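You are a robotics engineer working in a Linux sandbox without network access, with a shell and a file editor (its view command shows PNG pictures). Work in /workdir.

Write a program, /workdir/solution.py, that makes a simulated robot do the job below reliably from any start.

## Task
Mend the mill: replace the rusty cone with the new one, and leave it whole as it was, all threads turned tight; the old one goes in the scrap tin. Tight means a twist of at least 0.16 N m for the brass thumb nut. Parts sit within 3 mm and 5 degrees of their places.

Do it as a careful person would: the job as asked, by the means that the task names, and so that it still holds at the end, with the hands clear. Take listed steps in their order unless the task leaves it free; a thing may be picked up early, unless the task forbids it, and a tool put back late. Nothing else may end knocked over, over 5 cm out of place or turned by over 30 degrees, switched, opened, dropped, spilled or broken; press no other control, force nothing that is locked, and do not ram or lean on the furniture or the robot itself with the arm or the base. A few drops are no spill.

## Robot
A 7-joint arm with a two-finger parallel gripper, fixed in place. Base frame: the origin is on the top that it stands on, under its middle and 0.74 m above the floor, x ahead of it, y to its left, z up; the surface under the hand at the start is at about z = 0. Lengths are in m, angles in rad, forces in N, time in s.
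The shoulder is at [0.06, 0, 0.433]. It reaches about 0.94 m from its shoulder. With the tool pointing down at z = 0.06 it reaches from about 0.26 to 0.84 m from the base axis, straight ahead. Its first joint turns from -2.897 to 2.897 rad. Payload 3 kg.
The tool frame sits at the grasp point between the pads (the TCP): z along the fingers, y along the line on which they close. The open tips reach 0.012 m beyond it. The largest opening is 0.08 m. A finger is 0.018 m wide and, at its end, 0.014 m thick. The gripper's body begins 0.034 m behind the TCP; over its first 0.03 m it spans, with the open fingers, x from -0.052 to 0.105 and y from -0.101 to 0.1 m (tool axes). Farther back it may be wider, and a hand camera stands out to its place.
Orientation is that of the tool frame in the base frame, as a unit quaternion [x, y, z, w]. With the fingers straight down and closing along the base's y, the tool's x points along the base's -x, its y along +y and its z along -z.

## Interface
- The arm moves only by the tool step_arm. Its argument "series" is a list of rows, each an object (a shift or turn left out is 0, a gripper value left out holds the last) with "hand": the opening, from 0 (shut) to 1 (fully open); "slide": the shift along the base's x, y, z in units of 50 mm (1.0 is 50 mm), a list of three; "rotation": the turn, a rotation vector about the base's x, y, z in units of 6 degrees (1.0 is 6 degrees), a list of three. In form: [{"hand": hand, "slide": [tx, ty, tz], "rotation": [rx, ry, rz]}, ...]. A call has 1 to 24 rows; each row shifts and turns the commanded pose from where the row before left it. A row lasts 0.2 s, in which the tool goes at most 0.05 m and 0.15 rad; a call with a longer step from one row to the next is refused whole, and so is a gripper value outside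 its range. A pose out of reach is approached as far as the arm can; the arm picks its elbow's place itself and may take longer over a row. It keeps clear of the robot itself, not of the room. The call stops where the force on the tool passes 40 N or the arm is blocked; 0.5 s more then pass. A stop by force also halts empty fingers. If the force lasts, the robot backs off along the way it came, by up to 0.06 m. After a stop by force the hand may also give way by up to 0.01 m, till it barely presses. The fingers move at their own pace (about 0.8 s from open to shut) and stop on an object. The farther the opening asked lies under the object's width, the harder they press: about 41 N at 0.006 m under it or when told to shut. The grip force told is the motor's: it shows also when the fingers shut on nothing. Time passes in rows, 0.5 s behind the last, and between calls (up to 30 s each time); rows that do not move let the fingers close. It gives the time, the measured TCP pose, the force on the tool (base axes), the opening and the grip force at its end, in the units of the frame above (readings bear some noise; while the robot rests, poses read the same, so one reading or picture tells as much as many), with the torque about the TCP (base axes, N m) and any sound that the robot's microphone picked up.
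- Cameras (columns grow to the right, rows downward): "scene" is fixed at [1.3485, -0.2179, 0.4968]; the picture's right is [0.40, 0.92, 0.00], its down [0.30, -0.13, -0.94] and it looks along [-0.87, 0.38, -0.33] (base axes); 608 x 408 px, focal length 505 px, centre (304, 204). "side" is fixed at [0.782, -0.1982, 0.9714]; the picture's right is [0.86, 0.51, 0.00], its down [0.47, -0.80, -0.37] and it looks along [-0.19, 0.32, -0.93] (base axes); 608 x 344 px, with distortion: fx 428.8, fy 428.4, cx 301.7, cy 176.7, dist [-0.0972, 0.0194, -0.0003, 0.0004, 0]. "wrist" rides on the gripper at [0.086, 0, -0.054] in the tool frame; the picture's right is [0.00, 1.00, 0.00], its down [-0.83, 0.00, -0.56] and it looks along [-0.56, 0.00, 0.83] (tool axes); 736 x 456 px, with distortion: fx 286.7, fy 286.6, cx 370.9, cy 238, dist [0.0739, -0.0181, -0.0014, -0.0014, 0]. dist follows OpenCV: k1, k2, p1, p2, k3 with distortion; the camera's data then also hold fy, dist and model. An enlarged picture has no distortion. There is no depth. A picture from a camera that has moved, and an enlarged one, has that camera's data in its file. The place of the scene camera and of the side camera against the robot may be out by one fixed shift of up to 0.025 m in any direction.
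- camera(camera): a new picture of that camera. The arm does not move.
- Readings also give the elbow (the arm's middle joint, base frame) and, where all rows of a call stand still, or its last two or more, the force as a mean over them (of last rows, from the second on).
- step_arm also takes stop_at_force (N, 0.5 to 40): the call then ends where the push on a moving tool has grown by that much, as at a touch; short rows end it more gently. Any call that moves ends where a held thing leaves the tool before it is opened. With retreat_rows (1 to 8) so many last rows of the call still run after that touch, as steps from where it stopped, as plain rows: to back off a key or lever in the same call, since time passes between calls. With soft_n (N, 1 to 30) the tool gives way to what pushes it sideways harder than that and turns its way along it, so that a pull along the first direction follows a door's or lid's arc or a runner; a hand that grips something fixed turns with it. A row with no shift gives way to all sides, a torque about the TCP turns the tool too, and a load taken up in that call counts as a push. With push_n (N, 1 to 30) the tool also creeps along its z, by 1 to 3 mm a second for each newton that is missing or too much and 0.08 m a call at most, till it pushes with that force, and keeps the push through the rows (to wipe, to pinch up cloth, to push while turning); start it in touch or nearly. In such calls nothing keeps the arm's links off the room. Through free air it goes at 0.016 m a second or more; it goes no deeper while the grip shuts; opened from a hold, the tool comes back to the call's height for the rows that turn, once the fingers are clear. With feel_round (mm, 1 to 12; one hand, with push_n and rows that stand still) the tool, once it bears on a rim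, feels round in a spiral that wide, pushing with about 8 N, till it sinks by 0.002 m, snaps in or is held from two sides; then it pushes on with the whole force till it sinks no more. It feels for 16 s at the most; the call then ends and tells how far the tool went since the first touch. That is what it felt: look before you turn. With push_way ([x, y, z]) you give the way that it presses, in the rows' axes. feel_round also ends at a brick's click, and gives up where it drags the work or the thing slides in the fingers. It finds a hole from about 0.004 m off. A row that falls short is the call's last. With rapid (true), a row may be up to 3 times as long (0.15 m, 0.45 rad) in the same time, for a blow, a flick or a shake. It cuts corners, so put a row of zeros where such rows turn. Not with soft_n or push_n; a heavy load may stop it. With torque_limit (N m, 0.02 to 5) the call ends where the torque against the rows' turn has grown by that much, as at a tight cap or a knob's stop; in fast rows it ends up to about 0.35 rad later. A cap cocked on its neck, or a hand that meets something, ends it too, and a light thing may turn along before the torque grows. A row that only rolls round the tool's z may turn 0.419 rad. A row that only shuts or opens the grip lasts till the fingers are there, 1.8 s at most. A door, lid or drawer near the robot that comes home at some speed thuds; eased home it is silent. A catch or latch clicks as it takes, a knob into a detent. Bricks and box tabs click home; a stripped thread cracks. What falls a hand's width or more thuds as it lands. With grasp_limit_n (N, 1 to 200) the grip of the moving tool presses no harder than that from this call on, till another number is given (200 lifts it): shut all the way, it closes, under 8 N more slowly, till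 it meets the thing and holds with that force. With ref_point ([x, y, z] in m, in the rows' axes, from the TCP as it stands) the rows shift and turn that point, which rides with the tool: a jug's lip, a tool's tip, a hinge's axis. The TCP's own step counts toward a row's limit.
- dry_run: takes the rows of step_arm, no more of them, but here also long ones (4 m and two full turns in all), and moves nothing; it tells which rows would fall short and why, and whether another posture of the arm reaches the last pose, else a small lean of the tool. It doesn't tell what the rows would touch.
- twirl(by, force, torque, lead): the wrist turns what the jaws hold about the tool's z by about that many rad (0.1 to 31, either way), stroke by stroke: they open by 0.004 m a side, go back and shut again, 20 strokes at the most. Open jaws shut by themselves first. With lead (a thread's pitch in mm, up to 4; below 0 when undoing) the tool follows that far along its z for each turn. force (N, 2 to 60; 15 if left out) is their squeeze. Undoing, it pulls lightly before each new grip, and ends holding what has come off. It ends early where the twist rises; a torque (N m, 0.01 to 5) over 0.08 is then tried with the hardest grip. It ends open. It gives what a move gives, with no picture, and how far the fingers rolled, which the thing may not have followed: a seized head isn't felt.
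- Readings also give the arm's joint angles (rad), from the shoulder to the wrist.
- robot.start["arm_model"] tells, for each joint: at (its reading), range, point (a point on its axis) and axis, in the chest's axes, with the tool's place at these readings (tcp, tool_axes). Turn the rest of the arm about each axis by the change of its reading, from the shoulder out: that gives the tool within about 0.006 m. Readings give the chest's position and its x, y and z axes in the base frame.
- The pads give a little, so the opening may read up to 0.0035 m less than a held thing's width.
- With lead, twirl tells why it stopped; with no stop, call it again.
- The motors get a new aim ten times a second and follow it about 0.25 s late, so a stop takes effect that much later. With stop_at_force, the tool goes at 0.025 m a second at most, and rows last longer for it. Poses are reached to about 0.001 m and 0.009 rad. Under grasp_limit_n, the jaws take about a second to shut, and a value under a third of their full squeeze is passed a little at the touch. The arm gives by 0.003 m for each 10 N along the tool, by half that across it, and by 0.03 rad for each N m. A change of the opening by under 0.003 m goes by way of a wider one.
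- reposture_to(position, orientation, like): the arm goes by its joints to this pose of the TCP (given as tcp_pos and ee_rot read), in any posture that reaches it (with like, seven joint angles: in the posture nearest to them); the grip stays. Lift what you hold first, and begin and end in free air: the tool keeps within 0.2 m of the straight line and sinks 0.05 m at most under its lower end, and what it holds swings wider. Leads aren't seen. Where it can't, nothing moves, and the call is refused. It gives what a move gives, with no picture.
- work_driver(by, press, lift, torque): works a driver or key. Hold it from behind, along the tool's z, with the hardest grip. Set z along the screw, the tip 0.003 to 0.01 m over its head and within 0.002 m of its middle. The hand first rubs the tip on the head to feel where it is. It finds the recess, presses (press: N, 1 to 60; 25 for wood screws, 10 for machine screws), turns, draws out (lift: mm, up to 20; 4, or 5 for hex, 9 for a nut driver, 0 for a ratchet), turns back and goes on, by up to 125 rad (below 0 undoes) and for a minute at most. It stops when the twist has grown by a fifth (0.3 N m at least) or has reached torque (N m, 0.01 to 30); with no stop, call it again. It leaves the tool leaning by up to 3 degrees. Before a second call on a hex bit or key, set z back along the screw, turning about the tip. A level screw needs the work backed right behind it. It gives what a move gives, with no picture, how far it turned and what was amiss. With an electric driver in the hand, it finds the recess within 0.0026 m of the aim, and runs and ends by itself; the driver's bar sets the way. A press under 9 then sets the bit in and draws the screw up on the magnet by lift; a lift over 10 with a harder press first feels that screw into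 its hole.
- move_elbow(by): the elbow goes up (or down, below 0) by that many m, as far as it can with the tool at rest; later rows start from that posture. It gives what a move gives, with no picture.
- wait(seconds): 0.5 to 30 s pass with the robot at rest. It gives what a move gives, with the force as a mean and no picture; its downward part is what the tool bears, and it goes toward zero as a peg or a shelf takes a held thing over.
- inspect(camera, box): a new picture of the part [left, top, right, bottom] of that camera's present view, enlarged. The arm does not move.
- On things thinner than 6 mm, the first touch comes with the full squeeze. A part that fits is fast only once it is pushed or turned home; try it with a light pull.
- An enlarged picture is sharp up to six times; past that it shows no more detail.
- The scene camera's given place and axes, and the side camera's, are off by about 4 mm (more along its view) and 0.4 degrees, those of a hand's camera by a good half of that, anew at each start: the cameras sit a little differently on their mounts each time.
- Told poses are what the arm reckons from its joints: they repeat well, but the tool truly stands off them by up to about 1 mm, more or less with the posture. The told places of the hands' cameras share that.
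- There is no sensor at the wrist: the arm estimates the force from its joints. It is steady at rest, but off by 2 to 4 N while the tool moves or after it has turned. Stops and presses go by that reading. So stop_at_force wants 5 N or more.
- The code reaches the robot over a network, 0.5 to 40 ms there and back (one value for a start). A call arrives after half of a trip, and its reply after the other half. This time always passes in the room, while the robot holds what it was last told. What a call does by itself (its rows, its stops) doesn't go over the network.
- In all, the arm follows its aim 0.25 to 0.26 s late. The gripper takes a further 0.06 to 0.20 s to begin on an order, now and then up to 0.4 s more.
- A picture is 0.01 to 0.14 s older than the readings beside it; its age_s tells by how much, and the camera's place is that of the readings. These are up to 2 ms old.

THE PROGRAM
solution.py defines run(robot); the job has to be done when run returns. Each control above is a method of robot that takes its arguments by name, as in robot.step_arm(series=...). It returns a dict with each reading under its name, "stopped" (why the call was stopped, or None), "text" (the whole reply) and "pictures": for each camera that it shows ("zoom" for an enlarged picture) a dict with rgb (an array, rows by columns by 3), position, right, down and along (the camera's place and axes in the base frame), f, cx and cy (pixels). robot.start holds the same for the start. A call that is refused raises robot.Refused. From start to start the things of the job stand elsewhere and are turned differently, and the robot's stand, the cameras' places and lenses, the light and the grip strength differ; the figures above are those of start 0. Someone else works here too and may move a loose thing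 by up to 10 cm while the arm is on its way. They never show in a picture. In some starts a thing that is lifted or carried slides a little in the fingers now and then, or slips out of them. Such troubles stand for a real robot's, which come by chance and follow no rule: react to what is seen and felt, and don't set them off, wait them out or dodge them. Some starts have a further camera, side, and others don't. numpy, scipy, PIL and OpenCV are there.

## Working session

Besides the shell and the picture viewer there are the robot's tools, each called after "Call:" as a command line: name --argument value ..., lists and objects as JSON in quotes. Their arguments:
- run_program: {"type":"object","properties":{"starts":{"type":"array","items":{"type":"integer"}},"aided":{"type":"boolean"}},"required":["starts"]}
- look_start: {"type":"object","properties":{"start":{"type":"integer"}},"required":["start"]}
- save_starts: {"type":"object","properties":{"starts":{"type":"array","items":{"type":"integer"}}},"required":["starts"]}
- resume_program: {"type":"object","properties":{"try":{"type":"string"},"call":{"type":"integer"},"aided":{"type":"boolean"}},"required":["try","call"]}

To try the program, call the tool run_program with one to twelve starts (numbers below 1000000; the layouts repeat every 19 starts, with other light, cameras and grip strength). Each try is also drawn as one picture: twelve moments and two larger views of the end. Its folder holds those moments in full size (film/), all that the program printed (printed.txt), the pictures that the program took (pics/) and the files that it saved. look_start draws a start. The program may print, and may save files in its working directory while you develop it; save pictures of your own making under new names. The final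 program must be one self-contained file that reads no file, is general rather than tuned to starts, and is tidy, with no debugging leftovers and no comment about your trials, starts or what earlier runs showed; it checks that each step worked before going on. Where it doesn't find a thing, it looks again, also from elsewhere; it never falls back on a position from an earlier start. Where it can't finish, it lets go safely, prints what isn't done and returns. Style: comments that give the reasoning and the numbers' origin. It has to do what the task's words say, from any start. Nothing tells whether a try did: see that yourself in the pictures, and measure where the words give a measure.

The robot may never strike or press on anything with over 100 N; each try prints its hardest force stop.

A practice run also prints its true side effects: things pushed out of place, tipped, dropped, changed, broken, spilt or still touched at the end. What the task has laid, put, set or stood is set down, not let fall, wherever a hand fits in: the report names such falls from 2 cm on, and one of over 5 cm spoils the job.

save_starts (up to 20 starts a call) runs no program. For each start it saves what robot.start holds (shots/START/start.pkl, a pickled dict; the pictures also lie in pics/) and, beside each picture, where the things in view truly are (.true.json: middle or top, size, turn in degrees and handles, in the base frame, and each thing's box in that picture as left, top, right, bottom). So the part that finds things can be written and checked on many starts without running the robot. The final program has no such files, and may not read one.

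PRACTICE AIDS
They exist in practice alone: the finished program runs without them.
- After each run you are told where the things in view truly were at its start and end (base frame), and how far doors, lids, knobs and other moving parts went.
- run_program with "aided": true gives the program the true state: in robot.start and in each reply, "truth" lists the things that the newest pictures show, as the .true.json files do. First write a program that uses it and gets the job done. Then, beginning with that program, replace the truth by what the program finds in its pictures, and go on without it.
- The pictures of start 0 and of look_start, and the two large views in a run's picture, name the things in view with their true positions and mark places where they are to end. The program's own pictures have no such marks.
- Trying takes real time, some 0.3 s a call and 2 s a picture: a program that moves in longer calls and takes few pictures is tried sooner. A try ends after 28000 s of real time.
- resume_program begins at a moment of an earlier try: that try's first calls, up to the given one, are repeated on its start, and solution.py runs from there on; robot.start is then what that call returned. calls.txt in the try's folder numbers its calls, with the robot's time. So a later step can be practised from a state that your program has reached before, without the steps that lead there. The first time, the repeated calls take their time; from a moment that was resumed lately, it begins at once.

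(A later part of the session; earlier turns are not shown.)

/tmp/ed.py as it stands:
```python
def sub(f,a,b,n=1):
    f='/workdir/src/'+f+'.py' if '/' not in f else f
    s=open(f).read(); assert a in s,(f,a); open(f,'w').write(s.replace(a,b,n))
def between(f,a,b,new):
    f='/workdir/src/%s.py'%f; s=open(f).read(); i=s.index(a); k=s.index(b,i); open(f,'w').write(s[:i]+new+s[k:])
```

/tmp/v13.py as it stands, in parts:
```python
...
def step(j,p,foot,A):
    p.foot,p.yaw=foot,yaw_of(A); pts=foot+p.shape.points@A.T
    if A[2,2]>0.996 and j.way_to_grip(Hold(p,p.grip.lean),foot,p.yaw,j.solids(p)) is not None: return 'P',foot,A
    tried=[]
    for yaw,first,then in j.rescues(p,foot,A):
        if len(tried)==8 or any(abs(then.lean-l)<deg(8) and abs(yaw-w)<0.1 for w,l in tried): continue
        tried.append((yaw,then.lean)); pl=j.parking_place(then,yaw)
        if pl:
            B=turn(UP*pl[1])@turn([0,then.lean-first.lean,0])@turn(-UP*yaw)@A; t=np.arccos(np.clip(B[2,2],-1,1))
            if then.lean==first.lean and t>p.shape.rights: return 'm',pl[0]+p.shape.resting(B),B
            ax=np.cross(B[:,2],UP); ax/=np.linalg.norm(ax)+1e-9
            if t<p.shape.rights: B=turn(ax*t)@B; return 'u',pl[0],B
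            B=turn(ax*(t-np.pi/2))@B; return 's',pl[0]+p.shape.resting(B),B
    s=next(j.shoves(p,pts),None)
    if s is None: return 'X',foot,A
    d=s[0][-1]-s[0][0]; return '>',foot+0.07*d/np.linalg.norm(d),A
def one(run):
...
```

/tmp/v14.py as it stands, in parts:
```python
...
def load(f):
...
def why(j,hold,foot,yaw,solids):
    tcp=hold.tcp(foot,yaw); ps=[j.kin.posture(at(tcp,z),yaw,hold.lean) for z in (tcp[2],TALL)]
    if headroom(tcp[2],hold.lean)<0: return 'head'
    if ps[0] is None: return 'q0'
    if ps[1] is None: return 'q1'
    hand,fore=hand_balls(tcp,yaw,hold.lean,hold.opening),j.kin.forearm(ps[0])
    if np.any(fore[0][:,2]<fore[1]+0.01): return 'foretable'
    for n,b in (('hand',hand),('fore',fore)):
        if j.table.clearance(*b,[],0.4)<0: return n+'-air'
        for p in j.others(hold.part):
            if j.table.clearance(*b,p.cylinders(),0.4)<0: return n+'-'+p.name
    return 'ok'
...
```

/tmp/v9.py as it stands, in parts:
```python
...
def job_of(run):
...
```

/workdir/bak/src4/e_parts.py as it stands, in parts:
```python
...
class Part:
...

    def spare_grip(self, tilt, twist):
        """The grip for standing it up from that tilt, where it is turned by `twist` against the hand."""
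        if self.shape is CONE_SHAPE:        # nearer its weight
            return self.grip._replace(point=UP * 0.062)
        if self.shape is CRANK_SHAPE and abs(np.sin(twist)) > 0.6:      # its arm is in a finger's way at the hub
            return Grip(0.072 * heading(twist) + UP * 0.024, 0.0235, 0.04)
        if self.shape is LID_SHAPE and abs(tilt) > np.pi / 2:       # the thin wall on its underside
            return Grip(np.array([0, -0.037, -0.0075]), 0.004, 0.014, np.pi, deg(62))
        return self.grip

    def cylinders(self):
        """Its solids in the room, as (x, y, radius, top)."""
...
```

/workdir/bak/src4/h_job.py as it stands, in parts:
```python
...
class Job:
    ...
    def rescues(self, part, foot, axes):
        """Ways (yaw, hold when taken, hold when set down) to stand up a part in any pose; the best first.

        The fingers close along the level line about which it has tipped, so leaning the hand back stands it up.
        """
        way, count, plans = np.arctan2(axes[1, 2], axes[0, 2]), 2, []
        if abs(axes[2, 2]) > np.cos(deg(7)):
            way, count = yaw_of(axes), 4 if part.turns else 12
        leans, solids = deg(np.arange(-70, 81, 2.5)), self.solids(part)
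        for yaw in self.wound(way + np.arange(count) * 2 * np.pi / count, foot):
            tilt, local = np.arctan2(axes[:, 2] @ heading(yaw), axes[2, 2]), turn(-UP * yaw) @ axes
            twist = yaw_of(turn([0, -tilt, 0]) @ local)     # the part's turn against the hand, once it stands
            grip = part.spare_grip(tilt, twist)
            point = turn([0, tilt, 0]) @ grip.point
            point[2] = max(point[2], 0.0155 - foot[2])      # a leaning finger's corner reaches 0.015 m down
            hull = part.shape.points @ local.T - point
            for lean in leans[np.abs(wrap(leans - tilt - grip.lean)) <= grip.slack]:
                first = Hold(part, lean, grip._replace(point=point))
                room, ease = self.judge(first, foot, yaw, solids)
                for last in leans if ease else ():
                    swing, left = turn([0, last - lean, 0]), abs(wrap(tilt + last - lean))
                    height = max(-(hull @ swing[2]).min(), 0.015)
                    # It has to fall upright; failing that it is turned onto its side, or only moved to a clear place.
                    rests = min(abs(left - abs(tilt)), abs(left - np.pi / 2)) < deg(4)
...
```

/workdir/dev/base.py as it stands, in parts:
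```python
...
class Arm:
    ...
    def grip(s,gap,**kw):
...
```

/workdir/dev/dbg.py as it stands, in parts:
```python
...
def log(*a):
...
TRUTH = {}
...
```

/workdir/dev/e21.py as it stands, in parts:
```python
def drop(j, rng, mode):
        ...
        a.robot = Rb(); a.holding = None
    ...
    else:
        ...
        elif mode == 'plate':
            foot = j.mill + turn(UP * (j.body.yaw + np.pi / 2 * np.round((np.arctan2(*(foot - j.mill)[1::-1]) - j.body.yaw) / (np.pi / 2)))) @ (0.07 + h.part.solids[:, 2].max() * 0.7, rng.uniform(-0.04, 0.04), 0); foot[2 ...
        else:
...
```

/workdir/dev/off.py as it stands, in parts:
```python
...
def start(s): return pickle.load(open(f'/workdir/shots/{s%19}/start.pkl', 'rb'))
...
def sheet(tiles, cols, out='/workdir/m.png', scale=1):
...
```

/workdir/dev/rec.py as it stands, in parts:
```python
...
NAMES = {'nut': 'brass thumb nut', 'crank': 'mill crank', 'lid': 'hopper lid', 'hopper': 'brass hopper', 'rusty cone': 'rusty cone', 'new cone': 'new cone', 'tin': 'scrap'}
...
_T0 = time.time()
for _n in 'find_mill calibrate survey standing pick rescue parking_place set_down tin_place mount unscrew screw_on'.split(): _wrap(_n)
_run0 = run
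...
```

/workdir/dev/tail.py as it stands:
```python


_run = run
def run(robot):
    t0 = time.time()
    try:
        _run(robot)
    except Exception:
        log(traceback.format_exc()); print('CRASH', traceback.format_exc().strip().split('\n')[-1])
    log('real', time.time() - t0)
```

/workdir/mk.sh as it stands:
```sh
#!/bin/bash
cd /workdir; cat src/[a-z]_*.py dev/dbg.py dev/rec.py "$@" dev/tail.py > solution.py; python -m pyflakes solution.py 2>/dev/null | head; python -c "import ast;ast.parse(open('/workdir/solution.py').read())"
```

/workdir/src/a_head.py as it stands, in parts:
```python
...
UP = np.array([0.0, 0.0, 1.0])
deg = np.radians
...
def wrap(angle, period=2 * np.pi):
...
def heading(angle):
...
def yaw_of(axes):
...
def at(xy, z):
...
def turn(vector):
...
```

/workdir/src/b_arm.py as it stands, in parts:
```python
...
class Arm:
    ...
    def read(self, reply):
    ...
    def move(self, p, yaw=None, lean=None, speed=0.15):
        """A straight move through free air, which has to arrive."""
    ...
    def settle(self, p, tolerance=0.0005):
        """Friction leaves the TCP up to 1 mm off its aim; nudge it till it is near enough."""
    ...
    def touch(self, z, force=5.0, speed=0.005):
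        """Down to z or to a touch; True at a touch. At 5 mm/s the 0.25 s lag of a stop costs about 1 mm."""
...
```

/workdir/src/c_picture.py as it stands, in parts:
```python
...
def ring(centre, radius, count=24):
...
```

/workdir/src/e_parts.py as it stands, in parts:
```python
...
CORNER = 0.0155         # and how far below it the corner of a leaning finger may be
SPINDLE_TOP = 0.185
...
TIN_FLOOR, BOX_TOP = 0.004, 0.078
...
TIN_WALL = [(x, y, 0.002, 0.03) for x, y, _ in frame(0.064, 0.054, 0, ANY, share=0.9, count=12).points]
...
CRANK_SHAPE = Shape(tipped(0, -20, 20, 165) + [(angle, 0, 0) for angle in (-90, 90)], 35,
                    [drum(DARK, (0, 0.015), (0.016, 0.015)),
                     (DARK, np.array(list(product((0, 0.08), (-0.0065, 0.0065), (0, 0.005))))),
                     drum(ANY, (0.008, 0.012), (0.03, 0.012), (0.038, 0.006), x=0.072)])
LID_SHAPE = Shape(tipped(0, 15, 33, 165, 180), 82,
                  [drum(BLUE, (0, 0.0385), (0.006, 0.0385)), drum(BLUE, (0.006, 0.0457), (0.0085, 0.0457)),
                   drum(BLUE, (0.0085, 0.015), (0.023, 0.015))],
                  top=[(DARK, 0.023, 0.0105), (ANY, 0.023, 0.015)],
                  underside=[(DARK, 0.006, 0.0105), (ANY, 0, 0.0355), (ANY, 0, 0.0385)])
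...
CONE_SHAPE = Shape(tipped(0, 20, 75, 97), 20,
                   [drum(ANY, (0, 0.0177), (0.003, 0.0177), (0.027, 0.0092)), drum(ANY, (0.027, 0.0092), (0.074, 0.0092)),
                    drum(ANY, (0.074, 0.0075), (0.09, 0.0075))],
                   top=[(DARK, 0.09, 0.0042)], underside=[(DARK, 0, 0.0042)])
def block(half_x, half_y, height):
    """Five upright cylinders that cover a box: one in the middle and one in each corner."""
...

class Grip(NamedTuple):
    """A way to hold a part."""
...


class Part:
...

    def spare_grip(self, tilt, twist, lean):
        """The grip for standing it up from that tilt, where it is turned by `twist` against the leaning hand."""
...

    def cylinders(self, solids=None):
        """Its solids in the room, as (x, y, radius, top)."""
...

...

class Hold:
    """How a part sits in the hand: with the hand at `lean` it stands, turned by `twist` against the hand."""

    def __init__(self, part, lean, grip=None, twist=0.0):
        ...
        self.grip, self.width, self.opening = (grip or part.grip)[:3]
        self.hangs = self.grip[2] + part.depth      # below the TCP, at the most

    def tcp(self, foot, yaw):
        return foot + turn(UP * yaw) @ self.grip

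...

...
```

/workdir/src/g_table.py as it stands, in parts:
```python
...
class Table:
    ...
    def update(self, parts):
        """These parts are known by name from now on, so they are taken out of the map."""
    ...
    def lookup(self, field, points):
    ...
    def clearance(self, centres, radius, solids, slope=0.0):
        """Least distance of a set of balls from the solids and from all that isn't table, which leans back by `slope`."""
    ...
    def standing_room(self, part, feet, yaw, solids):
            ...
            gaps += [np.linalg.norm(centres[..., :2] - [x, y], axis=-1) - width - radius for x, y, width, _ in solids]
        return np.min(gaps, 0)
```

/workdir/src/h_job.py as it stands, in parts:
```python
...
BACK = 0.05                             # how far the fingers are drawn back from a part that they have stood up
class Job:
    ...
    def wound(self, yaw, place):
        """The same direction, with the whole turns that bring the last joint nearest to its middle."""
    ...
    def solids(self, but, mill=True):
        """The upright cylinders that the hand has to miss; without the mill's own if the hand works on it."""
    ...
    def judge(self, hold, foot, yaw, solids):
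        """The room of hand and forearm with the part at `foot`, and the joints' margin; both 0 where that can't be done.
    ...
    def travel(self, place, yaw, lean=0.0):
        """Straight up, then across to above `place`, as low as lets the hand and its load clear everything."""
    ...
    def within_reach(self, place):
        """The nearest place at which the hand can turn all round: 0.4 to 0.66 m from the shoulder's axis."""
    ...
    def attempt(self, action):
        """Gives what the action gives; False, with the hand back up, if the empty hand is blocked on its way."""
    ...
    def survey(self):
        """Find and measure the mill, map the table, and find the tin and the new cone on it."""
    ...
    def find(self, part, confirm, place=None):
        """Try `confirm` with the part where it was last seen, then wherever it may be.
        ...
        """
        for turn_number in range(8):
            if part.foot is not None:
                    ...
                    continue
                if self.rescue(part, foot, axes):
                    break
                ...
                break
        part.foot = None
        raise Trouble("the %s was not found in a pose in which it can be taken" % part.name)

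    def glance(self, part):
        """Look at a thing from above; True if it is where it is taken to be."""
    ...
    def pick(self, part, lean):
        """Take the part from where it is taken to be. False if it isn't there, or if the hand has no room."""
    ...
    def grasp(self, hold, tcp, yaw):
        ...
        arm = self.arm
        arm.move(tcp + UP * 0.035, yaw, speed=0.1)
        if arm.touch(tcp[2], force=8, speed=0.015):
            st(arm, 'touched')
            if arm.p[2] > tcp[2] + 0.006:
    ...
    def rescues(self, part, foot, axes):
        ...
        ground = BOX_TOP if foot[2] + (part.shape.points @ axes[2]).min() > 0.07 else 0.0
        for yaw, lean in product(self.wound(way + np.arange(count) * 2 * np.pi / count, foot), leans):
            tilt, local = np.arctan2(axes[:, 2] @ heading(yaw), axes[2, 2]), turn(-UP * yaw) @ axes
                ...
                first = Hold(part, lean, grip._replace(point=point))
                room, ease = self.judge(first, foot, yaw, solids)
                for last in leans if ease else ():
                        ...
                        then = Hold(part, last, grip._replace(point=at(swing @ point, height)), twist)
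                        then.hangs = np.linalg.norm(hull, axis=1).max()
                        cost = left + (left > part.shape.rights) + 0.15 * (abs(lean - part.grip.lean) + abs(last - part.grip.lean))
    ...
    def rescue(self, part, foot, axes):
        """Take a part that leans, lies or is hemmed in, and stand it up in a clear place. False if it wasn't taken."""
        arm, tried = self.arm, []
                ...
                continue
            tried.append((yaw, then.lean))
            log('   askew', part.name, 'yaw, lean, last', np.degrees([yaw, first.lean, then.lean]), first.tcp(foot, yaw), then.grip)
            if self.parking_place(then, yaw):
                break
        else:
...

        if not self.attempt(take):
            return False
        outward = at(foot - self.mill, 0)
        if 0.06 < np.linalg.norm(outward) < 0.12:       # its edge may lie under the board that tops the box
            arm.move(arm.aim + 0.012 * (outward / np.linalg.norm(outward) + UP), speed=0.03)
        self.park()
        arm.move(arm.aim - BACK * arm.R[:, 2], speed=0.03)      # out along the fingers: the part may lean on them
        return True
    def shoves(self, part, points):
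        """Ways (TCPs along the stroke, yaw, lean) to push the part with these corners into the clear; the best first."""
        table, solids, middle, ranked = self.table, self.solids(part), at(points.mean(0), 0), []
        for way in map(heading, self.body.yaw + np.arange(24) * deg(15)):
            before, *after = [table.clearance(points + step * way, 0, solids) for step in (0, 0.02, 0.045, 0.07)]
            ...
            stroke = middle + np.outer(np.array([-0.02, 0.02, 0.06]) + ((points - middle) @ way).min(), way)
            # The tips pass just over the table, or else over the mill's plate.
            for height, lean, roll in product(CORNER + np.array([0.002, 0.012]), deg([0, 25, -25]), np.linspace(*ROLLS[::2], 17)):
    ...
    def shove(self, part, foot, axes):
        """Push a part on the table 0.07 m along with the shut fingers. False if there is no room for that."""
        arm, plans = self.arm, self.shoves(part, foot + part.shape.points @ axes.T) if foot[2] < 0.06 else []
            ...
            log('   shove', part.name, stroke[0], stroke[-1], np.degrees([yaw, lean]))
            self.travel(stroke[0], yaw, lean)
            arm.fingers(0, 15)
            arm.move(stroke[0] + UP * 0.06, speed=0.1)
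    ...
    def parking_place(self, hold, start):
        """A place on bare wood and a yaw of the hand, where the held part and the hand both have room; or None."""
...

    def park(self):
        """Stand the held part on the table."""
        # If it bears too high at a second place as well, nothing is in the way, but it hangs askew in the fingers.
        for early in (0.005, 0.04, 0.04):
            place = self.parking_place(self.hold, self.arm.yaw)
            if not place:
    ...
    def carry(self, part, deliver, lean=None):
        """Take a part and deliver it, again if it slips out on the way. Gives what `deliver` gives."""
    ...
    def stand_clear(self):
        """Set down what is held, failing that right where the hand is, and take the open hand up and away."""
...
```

```bash
cd /workdir && python - <<'E'
import sys; sys.path.insert(0,'/tmp')
from ed import *
between('h_job',"        for way in map(heading, self.body.yaw","            # The tips pass just over",'''        for way, length in product(map(heading, self.body.yaw + np.arange(24) * deg(15)), (0.07, 0.035)):
            before, *after = [table.clearance(points + step * way, 0, solids) for step in np.linspace(0, length, 4)]
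            goal = middle + length * way
            if min(after) > min(before, 0.005) - 0.004 and table.lookup(table.room, goal) > 0.03:
                merit = length + min(after[-1], 0.05) + 0.3 * min(np.linalg.norm(goal - self.mill), 0.2)
                ranked.append((merit - 0.3 * np.linalg.norm(goal - self.within_reach(goal)), length, tuple(way)))
        itself = [(x, y, 0.0, z) for x, y, z in points[::3]]
        for _, length, way in sorted(ranked, reverse=True):
            stroke = middle + np.outer(np.linspace(-0.02, length - 0.01, 3) + ((points - middle) @ way).min(), way)
''')
sub('h_job','Push a part on the table 0.07 m along with','Push a part along the table with')
sub('h_job','''            tried.append((yaw, then.lean))
''','''            tried.append((yaw, then.lean))
            # What can't be stood up at once is given a quarter turn as well, for a better chance the next time.
            wish = yaw if then.rights else self.wound(yaw + np.pi / 2, foot)
''')
sub('h_job',"            if self.parking_place(then, yaw):\n","            if self.parking_place(then, wish):\n")
sub('h_job',"        self.park()\n        arm.move(arm.aim - BACK","        self.park(wish)\n        arm.move(arm.aim - BACK")
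sub('h_job','''    def park(self):
        """Stand the held part on the table."""''','''    def park(self, wish=None):
        """Stand the held part on the table, with the hand's yaw near to what it is or to the one wished for."""''')
sub('h_job',"self.parking_place(self.hold, self.arm.yaw)","self.parking_place(self.hold, self.arm.yaw if wish is None else wish)")
sub('h_job',"then.hangs = np.linalg.norm(hull, axis=1).max()","then.hangs, then.rights = np.linalg.norm(hull, axis=1).max(), left < part.shape.rights")
sub('e_parts',"        self.hangs = self.grip[2] + part.depth      # below the TCP, at the most\n","        self.hangs = self.grip[2] + part.depth      # below the TCP, at the most\n        self.rights = True                          # it stands once it is let go\n")
sub('/tmp/v13.py',"pl=j.parking_place(then,yaw)","pl=j.parking_place(then,yaw if then.rights else j.wound(yaw+np.pi/2,foot))")
sub('/tmp/v13.py',"return '>',foot+0.07*d/np.linalg.norm(d),A","return '>',foot+d*(1-0.01/np.linalg.norm(d)),A")
E
time python /tmp/v13.py
```

```text
('nut', (0, 90, 0)) {'>uP': 3, 'mmuP': 3, 'uP': 4, '>>muP': 2, '>>mmuP': 1, 'muP': 2, '>mmuP': 1, '>mmmuP': 1} | X:L6,r0.27,air0.13,m0.09 X:L12,r0.38,air0.18,m0.10
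('nut', (0, 180, 0)) {'suP': 6, 'smuP': 6, 'smmuP': 1, 'msmmuP': 1} | X:L2,r0.62,air0.26,m0.17 smmmmmm:L3,r0.55,air0.26,m0.15 X:L8,r0.34,air0.07,m0.12 X:L11,r0.31,air0.22,m0.12 >X:L12,r0.64,air0.25,m0.18
('crank', (90, 0, 0)) {'uP': 6, '>muP': 1, 'muP': 6, 'm>uP': 1} | X:L5,r0.29,air0.09,m0.11 >>X:L8,r0.28,air0.04,m0.21 X:L9,r0.59,air0.15,m0.10 >X:L11,r0.29,air0.12,m0.14 >X:L14,r0.63,air0.14,m0.16
('crank', (-90, 0, 0)) {'>uP': 2, '>>>uP': 1, 'm>muP': 1, '>mmmuP': 1, 'uP': 5, '>>muP': 1, 'muP': 3, '>>uP': 1} | X:L5,r0.41,air0.02,m0.15 X:L10,r0.17,air0.06,m0.20 X:L12,r0.51,air0.06,m0.13 X:L13,r0.30,air0.11,m0.12
('crank', (0, 163, 0)) {'suP': 15, '>suP': 1, '>>suP': 1, '>>>>suP': 1} | >>>>>>>:L18,r0.57,air0.19,m0.12
('crank', (0, 0, 0)) {'uP': 10, 'P': 7, '>uP': 1} | X:L1,r0.50,air0.04,m0.14
('lid', (0, 180, 0)) {'uP': 18, 'suP': 1} | 
('lid', (0, 0, 0)) {'P': 11, '>uP': 1, 'uP': 5, '>>uP': 2} | 
('hopper', (0, 66, 0)) {'>uP': 3, 'uP': 9, '>>uP': 1} | >X:L6,r0.25,air0.10,m0.17 >X:L7,r0.34,air0.14,m0.11 X:L11,r0.28,air0.19,m0.13 >>>>X:L13,r0.36,air0.20,m0.20 >>>>>>>:L15,r0.66,air0.14,m0.22 X:L18,r0.37,air0.11,m0.12
('hopper', (0, 0, 0)) {'P': 17, 'uP': 1} | >X:L10,r0.33,air0.05,m0.15
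('rusty cone', (0, 96.5, 0)) {'>uP': 2, 'muP': 1, 'uP': 7, '>>uP': 1, '>>muP': 1} | >X:L1,r0.26,air0.16,m0.19 >>X:L2,r0.45,air0.32,m0.12 X:L4,r0.49,air0.28,m0.13 >X:L6,r0.22,air0.07,m0.15 X:L10,r0.24,air0.13,m0.15 X:L12,r0.45,air0.04,m0.12 X:L13,r0.30,air0.11,m0.13
0.84688995215311
real	4m40.409s
user	8m59.867s
sys	0m0.900s
```

```bash
cd /workdir && cat dev/e23.py; grep -l "pickle.load\|open(" dev/e*.py dev/base.py; sed -n 1,14p dev/e19.py | cut -c1-220; for s in 19 24 29 34; do grep -A1 'fell' runs/039_start$s/log.txt | grep -B1 '^DROP ' | paste - - - | sed 's/  */ /g' | sed -E 's/DROPTEST (.*) fell at (\[[^]]*\]) tilt ([0-9]+).* t ([0-9.]+).*/\1 \2 \3 \4/' | while read l; do t=${l##* }; c=$(awk -v t=$t '$2<=t+0.01{n=$1} END{print n}' runs/039_start$s/calls.txt); echo "$s $l call $c"; done; done | grep -v '] 0 '
```

```text
def _run0(robot):
    a = Arm(robot); st(a, 'start')
    a.line([0.7045, -0.0169, 0.0755], speed=0.1); st(a, 'x'); print(a.reply['text'][:600])
dev/e20.py
dev/e22.py
def _run0(robot):
    j=Job(robot); a=j.arm; rng=np.random.default_rng(int(abs(robot.start['joint angles'][2]*1e3+float(np.asarray(robot.start['pictures']['wrist']['rgb']).sum()%9973))))
    j.find_mill(); j.survey(); a.fingers(0.05); j.calibrate(0.215); j.tight=0.174; j.unscrew(0.174)
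    for part in j.parts[:5]:
        try:
            if not a.holding and not j.pick(part): log('DROPTEST',part.name,'no pick'); continue
            h=j.hold; foot,yaw=j.parking_place(h); top=max(TALL,SPINDLE_TOP+0.02+h.grip[2]); phase=rng.choice(3,p=[.45,.4,.15]); u=rng.random()
            p0=a.aim.copy(); p1=at(p0,top); p2=at(h.tcp(foot,yaw),top); p3=h.tcp(foot,yaw)
            legs=[(p1,a.yaw,0.08),(p2,yaw,0.15),(p3+UP*0.03,yaw,0.1)]
            for p,y,v in legs[:phase]: a.move(p,y,speed=v)
            p,y,v=legs[phase]
            real=robot.step_arm
            class Rb:
                Refused=robot.Refused
19 crank way [ 0.188 -0.01 0.01 ] 163 305.1 call 195
19 lid way [ 0.223 0.128 -0.728] 180 537.9 call 299
19 rusty cone way [-0.053 -0.319 -0.727] 97 1428.4 call 734
19 new cone tilt [ 0.077 -0.091 0.014] 96 1824.4 call 929
24 nut tilt [ 0.19 -0.119 0.008] 180 267.4 call 179
24 crank way [0.129 0.116 0.014] 90 453.3 call 277
24 lid tin [0.203 0.098 0.03 ] 32 787.5 call 433
24 hopper way [ 1.128 -0.983 -0.703] 66 1193.9 call 611
24 rusty cone tilt [0.194 0.032 0.013] 97 1653.5 call 831
24 new cone tilt [ 0.12 -0.05 0.013] 97 1919.0 call 967
29 nut way [-0.042 -0.069 0.014] 55 168.5 call 107
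29 crank tilt [-0.063 -0.171 0.014] 90 592.5 call 345
29 crank tin [ 0.128 -0.127 0.038] 23 741.8 call 423
29 lid tin [ 0.168 -0.248 0.029] 29 924.7 call 531
29 lid plate [-0.173 -0.079 0.012] 180 1052.0 call 605
34 crank way [0.106 0.202 0.014] 90 339.4 call 219
34 crank tin [0.069 0.148 0.014] 90 616.7 call 363
34 lid tin [0.232 0.048 0.028] 27 822.5 call 468
34 lid plate [0.059 0.079 0.019] 11 951.9 call 538
34 hopper way [-0.006 0.008 0.127] 25 1080.6 call 599
34 new cone tilt [ 0.157 -0.025 0.014] 96 1752.2 call 969
```

```bash
cd /workdir && cat > dev/e24.py <<'E'

import glob, re
def state(j, part):
    j.robot.camera(camera='scene'); j.robot.camera(camera='wrist'); t = TRUTH[NAMES[part.name]]
    return 'at %s tilt %s z %s' % (np.round(t['centre'] - j.mill, 3), t['tilt'], t['foot_top_z'])
def restore(robot):
    """the Job as it was at a DROP line with this clock in an earlier run"""
    clock = robot.start['clock']; best = None
    for f in glob.glob('/workdir/runs/0[3-9]*_start*/log.txt'):
        L = open(f).read().split('\n')
        for i, l in enumerate(L):
            m = re.match(r'DROP +\[ *(\S+) +(\S+) +(\S+?) *\].* t ([\d.]+)', l)
            if m and not L[0].startswith('RESUMED'):
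                d = abs(float(m[4]) - clock) / 100 + np.linalg.norm(np.array(m.groups()[:3], float) - robot.start['tcp_pos'])
                if best is None or d < best[0]: best = d, f[:-8], L[:i]
    _, run, L = best; log('RESUMED', run, clock, best[0])
    j = Job(robot); d = pickle.load(open(run + '/survey.pkl', 'rb')); j.mill, j.mill_yaw, j.tight = d['mill'], d['yaw'], 0.1745
    j.table = Table.__new__(Table); j.table.__dict__.update(d['table'])
    for p, (f, y) in zip(j.parts, d['parts']): p.foot, p.yaw = f, y
    r = pickle.load(open(run + '/rec.pkl', 'rb'))[-1]; j.eyes.error = r['error']
    held = None
    for l in L:
        m = re.match(r' +# (.*?) (free|MOVED|HELD) \[ *(\S+) +(\S+) +(\S+?) *\].*?yaw (-?\d+) tilt', l)
        if not m: continue
        p = [p for p in j.parts if NAMES.get(p.name) == m[1]]
        if not p: continue
        p = p[0]; c = np.array(m.groups()[2:5], float); y = deg(float(m[6]))
        if m[2] == 'HELD': held = p; continue
        if p is j.crank: c = c - 0.035 * heading(y)
        p.foot, p.yaw = (None, 0) if c[2] < -0.1 else (j.mill + UP * p.seat, j.mill_yaw) if c[2] > 0.1 else (at(c, 0), y)
    name = [l for l in L if 'fell at' in l]
    if name: held = [p for p in j.parts if name[-1].startswith('DROPTEST ' + p.name)][0]
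    held.foot = None
    return j, held
def _run0(robot):
    j, part = restore(robot); a = j.arm; t0 = a.reply['clock']
    log('DROPTEST', part.name, 'resumed', state(j, part))
    try:
        j.find(part, lambda: j.pick(part, part.grip.lean), a.p)
        j.carry(part, j.park); a.move(at(a.aim, 0.2), speed=0.1)
        log('DROPTEST', part.name, 'OK  ', state(j, part), 'took %.0f' % (a.reply['clock'] - t0))
    except Trouble as e:
        log('DROPTEST', part.name, 'FAIL', repr(e)[:50], state(j, part)); j.stand_clear()
E
sed -i 's/standing pick rescue parking_place/standing pick rescue shove parking_place/' dev/rec.py; ./mk.sh dev/e24.py
```

```text
(no output)
```

Call:
resume_program --try "039_start29" --call 107 --aided true

```text
start 29: the program ran to its end; ended at 506 s after 189 calls; force stops 0; side effects: none; picture: runs/040_start29/film.png
truly, at the start (base frame, m): new cone middle [0.431, -0.2, 0.045], turned -54.0 degrees; brass hopper middle [0.332, -0.233, 0.117], turned -45.0 degrees; hopper lid middle [0.332, -0.233, 0.146], turned -45.0 degrees; mill crank middle [0.357, -0.258, 0.176], turned -45.0 degrees; brass thumb nut middle [0.332, -0.233, 0.182], turned -45.0 degrees; scrap top [0.47, -0.395, 0.004], turned 133.0 degrees; poppy mill leaflet middle [0.594, -0.127, 0.133], turned -53.0 degrees; scrap tin middle [0.47, -0.395, 0.015], turned 133.0 degrees
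truly, at the end (base frame, m): new cone middle [0.431, -0.2, 0.045], turned -54.0 degrees; brass hopper middle [0.332, -0.233, 0.117], turned -45.0 degrees; hopper lid middle [0.332, -0.233, 0.146], turned -45.0 degrees; mill crank middle [0.357, -0.258, 0.176], turned -45.0 degrees; brass thumb nut middle [0.29, -0.302, 0.014], turned 159.0 degrees; rusty cone middle [0.332, -0.233, 0.128], turned -45.0 degrees; scrap top [0.47, -0.395, 0.004], turned 133.0 degrees; poppy mill leaflet middle [0.594, -0.127, 0.133], turned -53.0 degrees
looking for the nut
```

Call:
resume_program --try "039_start29" --call 605 --aided true

```text
start 29: the program ran to its end; ended at 1491 s after 205 calls; force stops 0; side effects: none; picture: runs/041_start29/film.png
truly, at the start (base frame, m): new cone middle [0.431, -0.2, 0.045], turned -54.0 degrees; brass hopper middle [0.332, -0.233, 0.117], turned -45.0 degrees; hopper lid middle [0.332, -0.233, 0.146], turned -45.0 degrees; mill crank middle [0.357, -0.258, 0.176], turned -45.0 degrees; brass thumb nut middle [0.332, -0.233, 0.182], turned -45.0 degrees; scrap top [0.47, -0.395, 0.004], turned 133.0 degrees; poppy mill leaflet middle [0.594, -0.127, 0.133], turned -53.0 degrees; scrap tin middle [0.47, -0.395, 0.015], turned 133.0 degrees
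truly, at the end (base frame, m): 
looking for the lid
looking for the lid
```

```bash
cd /workdir; cat > /tmp/lg.sh <<'E'
#!/bin/bash
cat runs/$1_start*/log.txt | sed 's/np.float64//g; s/  */ /g' | grep -v "best yaw\|locate\|parking_place\|${2:-zzzz}" | cut -c1-${3:-170}
E
chmod +x /tmp/lg.sh; /tmp/lg.sh 040 | head -14; echo; /tmp/lg.sh 041 | head -40
```

```text
RESUMED /workdir/runs/039_start29 168.5 0.0004472135954999087
DROPTEST nut resumed at [-0.042 -0.069 0.014] tilt 55 z [-0.007, 0.035]
 close look nut [ 0.2911 -0.3008 0. ] [(0.81), (0.81), (0.51)]
 pose nut [ 0.2952 -0.2962 0.0085] tilt 59
 TRUE brass thumb nut [0.29, -0.302, 0.014] 159.0 55 [-0.007, 0.035]
rescue nut -> False t 203.5 real 164
shove nut -> False t 203.5 real 166
 close look nut [ 0.2912 -0.301 0. ] [(0.82), (0.81), (0.41)]
 pose nut [ 0.2952 -0.2963 0.0084] tilt 59
 TRUE brass thumb nut [0.29, -0.302, 0.014] 159.0 55 [-0.007, 0.035]
rescue nut -> False t 233.6 real 182
shove nut -> False t 233.6 real 184
 close look nut [ 0.2881 -0.3038 0. ] [(0.84), (0.84), (0.46)]
 pose nut [ 0.295 -0.2962 0.0083] tilt 59

RESUMED /workdir/runs/039_start29 1052.0 0.0003605551275464362
DROPTEST lid resumed at [-0.173 -0.079 0.012] tilt 180 z [0.0, 0.023]
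 pose lid [ 0.3324 -0.2332 0.134 ] tilt 0
 TRUE hopper lid [0.159, -0.312, 0.012] 172.0 180 [0.0, 0.023]
width [ 0.3324 -0.2327 0.1565] yaw 67.0 F [1.5, 0.8, -0.7] gap 0.0184 q [-0.9 0.2 0.1 2.8 -0.2 0.1 -1.8] t 1075.2 
pick lid -> False t 1076.4 real 803
 close look lid [ 0.1603 -0.3116 0. ] [(0.75), (0.75), (0.64)]
 pose lid [ 0.1594 -0.3117 0.0234] tilt 180
 TRUE hopper lid [0.159, -0.312, 0.012] 172.0 180 [0.0, 0.023]
 askew lid yaw, lean, last [ 85.7999 -37.5 75. ] [ 0.1583 -0.3278 0.0318] [0.0139 0. 0.0516]
 # hopper lid MOVED [ 0.162 -0.283 0.012] by [0.003 0.029 0. ] yaw 176 tilt 180 t 1131.1 tcp [ 0.1582 -0.3285 0.0328] gap 0.0
width [ 0.1582 -0.3285 0.0328] yaw 85.8 F [0.1, -0.5, -1.4] gap 0.0 q [-1.3 0.7 -0.1 2.3 0.3 0.8 -3.1] t 1131.1 
rescue lid -> False t 1132.4 real 847
 shove lid [ 0.1425 -0.2484 0.0175] [ 0.1632 -0.3256 0.0175] [-116.7251 25. ]
 # hopper lid MOVED [ 0.16 -0.28 0.017] by [-0.002 0.003 0.005] yaw 178 tilt 155 t 1165.3 tcp [ 0.1425 -0.2483 0.0267] gap 0.0
shoved [ 0.1425 -0.2483 0.0267] yaw -116.8 F [-1.4, -0.5, 2.8] gap 0.0 q [-1.4 0.6 0.2 2.7 0.9 0.3 -0.1] t 1165.3 stopped in row 20: the force on the tool changed by as m
shove lid -> True t 1165.3 real 862
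 close look lid [ 0.1643 -0.2863 0. ] [(0.79), (0.79), (0.66)]
 pose lid [ 0.1641 -0.2859 0.0238] tilt 180
 askew lid yaw, lean, last [ 89.2893 -40. 75. ] [ 0.1639 -0.302 0.0322] [0.0144 0. 0.05 ]
 # hopper lid MOVED [ 0.164 -0.286 0.012] by [ 0.004 -0.006 -0.005] yaw 175 tilt 180 t 1241.3 tcp [ 0.1649 -0.3013 0.0322] gap 0.08
 # hopper lid MOVED [ 0.164 -0.257 0.012] by [0. 0.029 0. ] yaw -165 tilt 180 t 1243.8 tcp [ 0.1635 -0.3021 0.033 ] gap 0.0
width [ 0.1635 -0.3021 0.033 ] yaw 89.3 F [-0.3, -1.2, 0.3] gap 0.0 q [-1.3 0.7 0. 2.4 0.2 0.8 -3.1] t 1243.8 
rescue lid -> False t 1245.1 real 915
 shove lid [ 0.1471 -0.2224 0.0175] [ 0.1678 -0.2997 0.0175] [-99.3723 25. ]
 close look lid [ 0.1643 -0.2863 0. ] [(0.5), (0.5), (0.46)]
 pose lid [ 0.3324 -0.2332 0.134 ] tilt 0
width [ 0.3324 -0.2333 0.1568] yaw 74.3 F [0.5, -0.5, 0.9] gap 0.0184 q [-0.4 0.2 -0.2 2.8 0.3 0.2 -2.2] t 1367.5 
pick lid -> False t 1368.4 real 990
DROPTEST lid FAIL Trouble('the lid was not found in a pose in which at [-0.168 -0.024 0.012] tilt 180 z [0.0, 0.023]
real 306.80063223838806
```

```bash
cd /workdir && python - <<'E'
import sys; sys.path.insert(0,'/tmp')
from ed import *
between('e_parts','    def spare_grip(','    def cylinders(','''    def spare_grip(self, tilt, twist):
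        """The grip for standing it up from that tilt, where it is turned by `twist` against the hand."""
        if self.shape is CONE_SHAPE:        # nearer its weight
            return self.grip._replace(point=UP * 0.062)
        if self.shape is CRANK_SHAPE and abs(np.sin(twist)) > 0.6:      # its arm is in a finger's way at the hub
            return Grip(0.072 * heading(twist) + UP * 0.024, 0.0235, 0.04)
        if self.shape is LID_SHAPE and abs(tilt) > np.pi / 2:       # the ring on its underside just fits the open hand
            return Grip(UP * -0.0085, 0.076, 0.08, np.pi, deg(62))
        return self.grip

''')
between('h_job','        for yaw, lean in product(self.wound(way','                room, ease = self.judge(first','''        for yaw in self.wound(way + np.arange(count) * 2 * np.pi / count, foot):
            tilt, local = np.arctan2(axes[:, 2] @ heading(yaw), axes[2, 2]), turn(-UP * yaw) @ axes
            twist = yaw_of(turn([0, -tilt, 0]) @ local)     # the part's turn against the hand, once it stands
            grip = part.spare_grip(tilt, twist)
            point = turn([0, tilt, 0]) @ grip.point
            point[2] = max(point[2], ground + CORNER - foot[2])
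            hull = part.shape.points @ local.T - point
            for lean in leans[np.abs(wrap(leans - tilt - grip.lean)) <= grip.slack]:
                first = Hold(part, lean, grip._replace(point=point))
''')
between('h_job','                if self.rescue(part, foot, axes):','            else:\n                break\n        part.foot = None','''                if self.rescue(part, foot, axes) or self.attempt(lambda: self.shove(part, foot, axes)):
                    # Look at it anew; but what still can't be taken after six tries may be something else.
                    if part.foot is not None or tries < 6:
                        place = self.arm.aim
                        break
''')
sub('h_job','for turn_number in range(8):','for tries in range(10):')
sub('h_job','''and stand it up in a clear place. False if it wasn't taken."""''','''and stand it up in a clear place. False if no grip has room."""''')
sub('h_job','''        if not self.attempt(take):
            return False
''','''        part.foot = None
        if not self.attempt(take):
            return True
''')
sub('h_job','''            self.travel(stroke[0], yaw, lean)
''','''            part.foot = None
            self.travel(stroke[0], yaw, lean)
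''')
sub('h_job','''        arm.move(tcp + UP * 0.035, yaw, speed=0.1)
        if arm.touch(tcp[2], force=8''','''        arm.move(tcp + UP * 0.035, yaw, speed=0.1)
        arm.settle(arm.aim, 0.001)
        if arm.touch(tcp[2], force=8''')
E
cat > /tmp/v15.py <<'E'
import sys; sys.path.insert(0,'/tmp')
from v14 import *
from collections import Counter
run='/workdir/runs/039_start29'; j=job_of(run); p=j.nut
_,foot,A=[l for l in pickle.load(open('/workdir/runs/040_start29/loc.pkl','rb')) if l['reach']<0.1][0]['out'][0]
p.foot=foot; pts=foot+p.shape.points@A.T; S=j.solids(p); M=turn(UP*j.body.yaw); print(np.degrees(j.body.yaw),(pts.mean(0)-j.mill)@M,pts[:,2].max())
for k in range(0,24,2):
    way=heading(j.body.yaw+k*deg(15)); print(k*15,[round(1e3*j.table.clearance(pts+s*way,0,S)) for s in np.linspace(0,0.07,4)],end='; ')
C=Counter(); old=Job.judge
def jj(self,hold,foot,yaw,solids): C[why(self,hold,foot,yaw,solids)]+=1; return old(self,hold,foot,yaw,solids)
Job.judge=jj; print(next(j.shoves(p,pts),None),C)
E
python /tmp/v15.py
```

```text
45.0 [-0.0769 -0.0185  0.0121] 0.029214866064491248
0 [-4, -15, -37, -56]; 30 [-4, -15, -35, -50]; 60 [-4, -10, -15, -25]; 90 [-4, -5, -5, -10]; 120 [-4, 3, 15, 19]; 150 [-4, 11, 31, 51]; 180 [-4, 15, 37, 59]; 210 [-4, 8, 24, 43]; 240 [-4, -2, 7, 23]; 270 [-4, -9, -9, 0]; 300 [-4, -12, -17, -11]; 330 [-4, -17, -24, -20]; None Counter()
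```

```bash
cd /workdir && python - <<'E'
import sys; sys.path.insert(0,'/workdir/dev')
from off import *
fs=sorted(glob.glob('runs/040_start29/pics/*zoom*.png')); print(len(fs))
sheet([cv2.imread(f)[:,:,::-1] for f in fs[3:6]+fs[9:12]],3,scale=0.7)
E
```

```text
51
```

View /workdir/m.png

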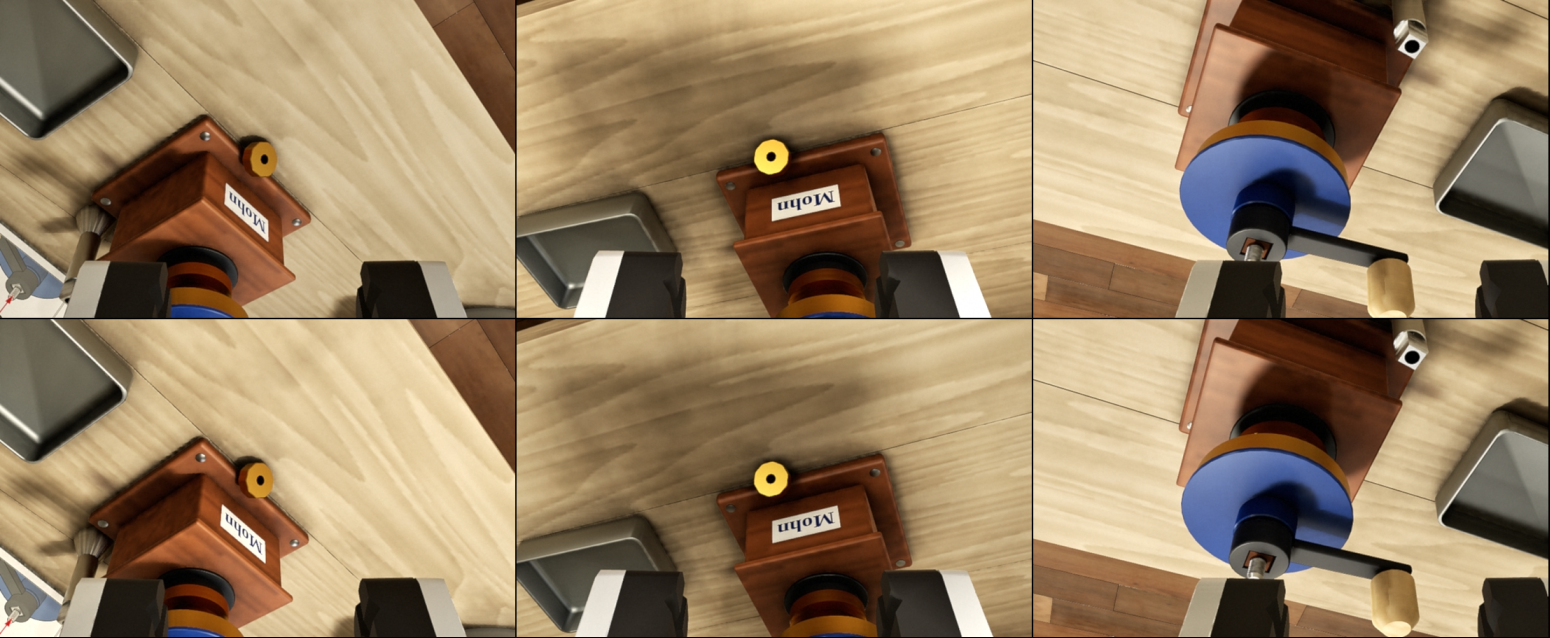

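```bash
cd /workdir && grep -n "solids\b\|cylinders\|hulls\|block(" src/[efg]_*.py | grep -v "^src/g.*def " | cut -c1-150; grep -n "\.solids\b[^(]\|cylinders\|hulls" src/h_job.py dev/e21.py | cut -c1-170
```

```text
src/e_parts.py:80:def block(half_x, half_y, height):
src/e_parts.py:81:    """Five upright cylinders that cover a box: one in the middle and one in each corner."""
src/e_parts.py:99:    solids: upright cylinders (x, y, radius, height) that contain it, the one that is gripped first.
src/e_parts.py:103:    def __init__(self, name, solids, edges, shape=None, grip=None, turns=0, seat=0.0):
src/e_parts.py:104:        self.name, self.solids, self.edges, self.shape = name, np.array(solids), edges, shape
src/e_parts.py:105:        self.grip, self.turns, self.seat, self.height = grip, turns, seat, solids[0][3]
src/e_parts.py:119:    def cylinders(self, solids=None):
src/e_parts.py:120:        """Its solids in the room, as (x, y, radius, top)."""
src/e_parts.py:122:                for x, y, radius, height in solids or self.solids]
src/e_parts.py:124:    def hulls(self):
src/e_parts.py:126:        return [np.vstack([ring((x, y, z), radius, 12) for z in (self.foot[2], top)]) for x, y, radius, top in self.cylinders()]
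src/e_parts.py:151:    body = block(0.075, 0.075, 0.012) + block(0.06, 0.06, 0.08) + [(0, 0, 0.005, SPINDLE_TOP)]
src/e_parts.py:160:            Part("tin", block(0.066, 0.056, 0.03), TIN_EDGES, turns=2),
src/g_table.py:73:        for x, y, radius, _ in [solid for part in parts for solid in part.cylinders()]:
src/g_table.py:89:        """Least distance of a set of balls from the solids and from all that isn't table, which leans back by `slope`."""
src/g_table.py:93:        for x, y, width, top in solids:
src/g_table.py:100:        """Least distance of the part, standing at each of these places, from the wood's end and the solids."""
src/g_table.py:102:        for along, _, radius, _ in part.solids:
src/g_table.py:105:            gaps += [np.linalg.norm(centres[..., :2] - [x, y], axis=-1) - width - radius for x, y, width, _ in solids]
src/h_job.py:35:        """The upright cylinders that the hand has to miss; without the mill's own if the hand works on it."""
src/h_job.py:38:                for solid in part.cylinders(TIN_WALL if hollow and part is self.tin else None)]
src/h_job.py:153:            for hull in [hull for part in self.others(but) if part is not self.tin for hull in part.hulls()]:
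src/h_job.py:602:            part.yaw = best_yaw([self.eyes.zoom(np.vstack(part.hulls()), 0.01)], CRANK_ARM, self.mill + UP * part.seat)
dev/e21.py:22:            foot = j.mill + turn(UP * (j.body.yaw + np.pi / 2 * np.round((np.arctan2(*(foot - j.mill)[1::-1]) - j.body.yaw) / (np.pi / 2)))) @ (0.07 + h.par
```

```bash
cd /workdir && python - <<'E'
import sys; sys.path.insert(0,'/tmp')
from ed import *
between('e_parts','def block(half_x','class Grip(','''class Solid(NamedTuple):
    """An upright box with the given half sizes, widened all round by `radius`; without them it is a cylinder."""
    x: float
    y: float
    radius: float
    top: float
    half: tuple = (0.0, 0.0)
    yaw: float = 0.0

    def beside(self, points):
        """The level distance of the points from it; below 0 inside."""
        off = np.abs((points[..., :2] - self[:2]) @ turn(UP * self.yaw)[:2, :2]) - self.half
        return np.linalg.norm(np.maximum(off, 0), axis=-1) + np.minimum(off.max(-1), 0) - self.radius

    def hull(self, bottom):
        """Points round it, 3 mm off, from that height up."""
        corners = product((-self.half[0], self.half[0]), (-self.half[1], self.half[1]), (bottom, self.top))
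        return np.vstack([ring(at(self, 0) + turn(UP * self.yaw) @ corner, self.radius + 0.003, 12) for corner in set(corners)])


TIN_WALLS = ([Solid(x, 0, 0.003, 0.03, (0, 0.053)) for x in (-0.063, 0.063)]
             + [Solid(0, y, 0.003, 0.03, (0.063, 0)) for y in (-0.053, 0.053)])


''')
s=open('/workdir/src/e_parts.py').read(); import re
s=re.sub(r'TIN_WALL = .*\n','',s); open('/workdir/src/e_parts.py','w').write(s)
sub('e_parts','solids: upright cylinders (x, y, radius, height) that contain it, the one that is gripped first.','solids: those that contain it, in its own frame; the one that is gripped comes first.')
sub('e_parts','name, np.array(solids), edges, shape','name, [Solid(*solid) for solid in solids], edges, shape')
sub('e_parts','seat, solids[0][3]','seat, self.solids[0].top')
between('e_parts','    def cylinders(','\n\nclass Hold','''    def placed(self, solids=None):
        """Its solids in the room."""
        return [Solid(*(self.foot + turn(UP * self.yaw) @ at(solid, 0))[:2], solid.radius, self.foot[2] + solid.top, solid.half, self.yaw)
                for solid in solids or self.solids]

    def hulls(self):
        return [solid.hull(self.foot[2]) for solid in self.placed()]
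''')
sub('e_parts','body = block(0.075, 0.075, 0.012) + block(0.06, 0.06, 0.08) + [(0, 0, 0.005, SPINDLE_TOP)]','body = [(0, 0, 0.002, 0.012, (0.075, 0.075)), (0, 0, 0.002, BOX_TOP + 0.002, (0.059, 0.059)), (0, 0, 0.005, SPINDLE_TOP)]')
sub('e_parts','block(0.066, 0.056, 0.03)','[(0, 0, 0.004, 0.03, (0.063, 0.053))]')
sub('g_table','''        for x, y, radius, _ in [solid for part in parts for solid in part.cylinders()]:
            self.bare |= (np.linalg.norm(self.cells - [x, y, 0], axis=-1) < radius + 0.02) & self.top''','''        for solid in [solid for part in parts for solid in part.placed()]:
            self.bare |= (solid.beside(self.cells) < 0.022) & self.top''')
sub('g_table','''        for x, y, width, top in solids:
            beside, above = np.linalg.norm(centres[..., :2] - [x, y], axis=-1) - width, centres[..., 2] - top''','''        for solid in solids:
            beside, above = solid.beside(centres), centres[..., 2] - solid.top''')
between('g_table','        for along, _, radius, _ in part.solids:','        return np.min(gaps, 0)','''        for own in part.solids:
            centres = feet + own.x * heading(yaw)
            gaps += [gap - own.radius for gap in [self.lookup(self.room, centres)] + [solid.beside(centres) for solid in solids]]
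''')
sub('h_job','The upright cylinders that the hand','The solids that the hand')
sub('h_job','part.cylinders(TIN_WALL if','part.placed(TIN_WALLS if')
sub('h_job','[(x, y, 0.0, z) for x, y, z in points[::3]]','[Solid(x, y, 0.0, z) for x, y, z in points[::3]]')
sub('dev/e21.py','h.part.solids[:, 2].max()','max(s.radius for s in h.part.solids)')
sub('/tmp/v14.py','p.cylinders()','p.placed()')
E
python /tmp/v15.py; echo; python /tmp/v9.py | cut -c1-200 | grep -c "NO\|tin \[\]"; time python /tmp/v13.py
```

```text
45.0 [-0.0769 -0.0185  0.0121] 0.029214866064491248
0 [-5, -17, -40, -56]; 30 [-5, -14, -34, -52]; 60 [-5, -10, -17, -26]; 90 [-5, -5, -5, -5]; 120 [-5, 3, 14, 25]; 150 [-5, 11, 31, 51]; 180 [-5, 14, 37, 60]; 210 [-5, 11, 31, 51]; 240 [-5, 3, 14, 26]; 270 [-5, -5, -5, 0]; 300 [-5, -10, -13, -8]; 330 [-5, -14, -29, -22]; (array([[ 0.2666, -0.2761,  0.0275],
       [ 0.2949, -0.3044,  0.0275],
       [ 0.3232, -0.3327,  0.0275]]), np.float64(0.6721957954795519), np.float64(-0.4363323129985824)) Counter({'ok': 3})

0
('nut', (0, 90, 0)) {'>uP': 3, 'mmuP': 1, 'uP': 4, '>>muP': 1, 'mmmuP': 1, '>muP': 1, 'muP': 4, '>mmuP': 1, '>mmmuP': 1} | X:L6,r0.27,air0.13,m0.09 X:L12,r0.38,air0.18,m0.10
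('nut', (0, 180, 0)) {'suP': 6, 'smuP': 5, 'smmuP': 1, 'msmmuP': 1, '>>smuP': 1} | X:L2,r0.62,air0.26,m0.17 smmmmmm:L3,r0.55,air0.26,m0.15 X:L8,r0.34,air0.07,m0.12 X:L11,r0.31,air0.22,m0.12 X:L18,r0.58,air0.09,m0.10
('crank', (90, 0, 0)) {'uP': 7, '>muP': 1, 'muP': 5, 'mmuP': 2} | X:L5,r0.29,air0.09,m0.11 >X:L8,r0.28,air0.04,m0.21 >X:L11,r0.29,air0.12,m0.14 >X:L14,r0.63,air0.14,m0.16
('crank', (-90, 0, 0)) {'uP': 7, '>uP': 1, '>muP': 1, '>mmuP': 1, '>>muP': 1, 'muP': 2, '>>uP': 1} | X:L5,r0.41,air0.02,m0.15 X:L10,r0.17,air0.06,m0.20 X:L12,r0.42,air0.05,m0.12 X:L13,r0.30,air0.11,m0.12 X:L17,r0.48,air0.06,m0.12
('crank', (0, 163, 0)) {'suP': 16, '>suP': 2, 'msuP': 1} | 
('crank', (0, 0, 0)) {'P': 5, 'uP': 10, '>uP': 1} | X:L1,r0.50,air0.04,m0.14 X:L8,r0.31,air0.05,m0.15 X:L9,r0.60,air0.14,m0.11
('lid', (0, 180, 0)) {'uP': 16, 'muP': 1} | s>>>>>>:L7,r0.60,air0.09,m0.17 X:L11,r0.31,air0.10,m0.12
('lid', (0, 0, 0)) {'P': 11, '>uP': 2, 'uP': 5, '>>uP': 1} | 
('hopper', (0, 66, 0)) {'>>uP': 2, '>uP': 2, 'uP': 7} | >>>>X:L1,r0.49,air0.08,m0.10 >>>>>>>:L6,r0.34,air0.11,m0.16 >X:L7,r0.34,air0.14,m0.11 >>>>>>>:L8,r0.46,air0.26,m0.14 X:L11,r0.28,air0.19,m0.13 >>>X:L13,r0.36,air0.20,m0.20 >>>>>>X:L15,r0.66,air0.14,m0.22 X:L18,r0.37,air0.11,m0.12
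('hopper', (0, 0, 0)) {'P': 17, 'uP': 1} | >X:L10,r0.33,air0.05,m0.15
('rusty cone', (0, 96.5, 0)) {'>>>muP': 1, '>mmuP': 1, '>uP': 2, 'uP': 8, '>>uP': 1} | >>>>>>>:L0,r0.67,air0.03,m0.20 X:L2,r0.48,air0.10,m0.15 >>X:L6,r0.26,air0.10,m0.13 X:L10,r0.24,air0.13,m0.15 X:L12,r0.45,air0.04,m0.12 X:L13,r0.30,air0.11,m0.13
0.8277511961722488
real	5m52.480s
user	11m16.221s
sys	0m3.543s
```

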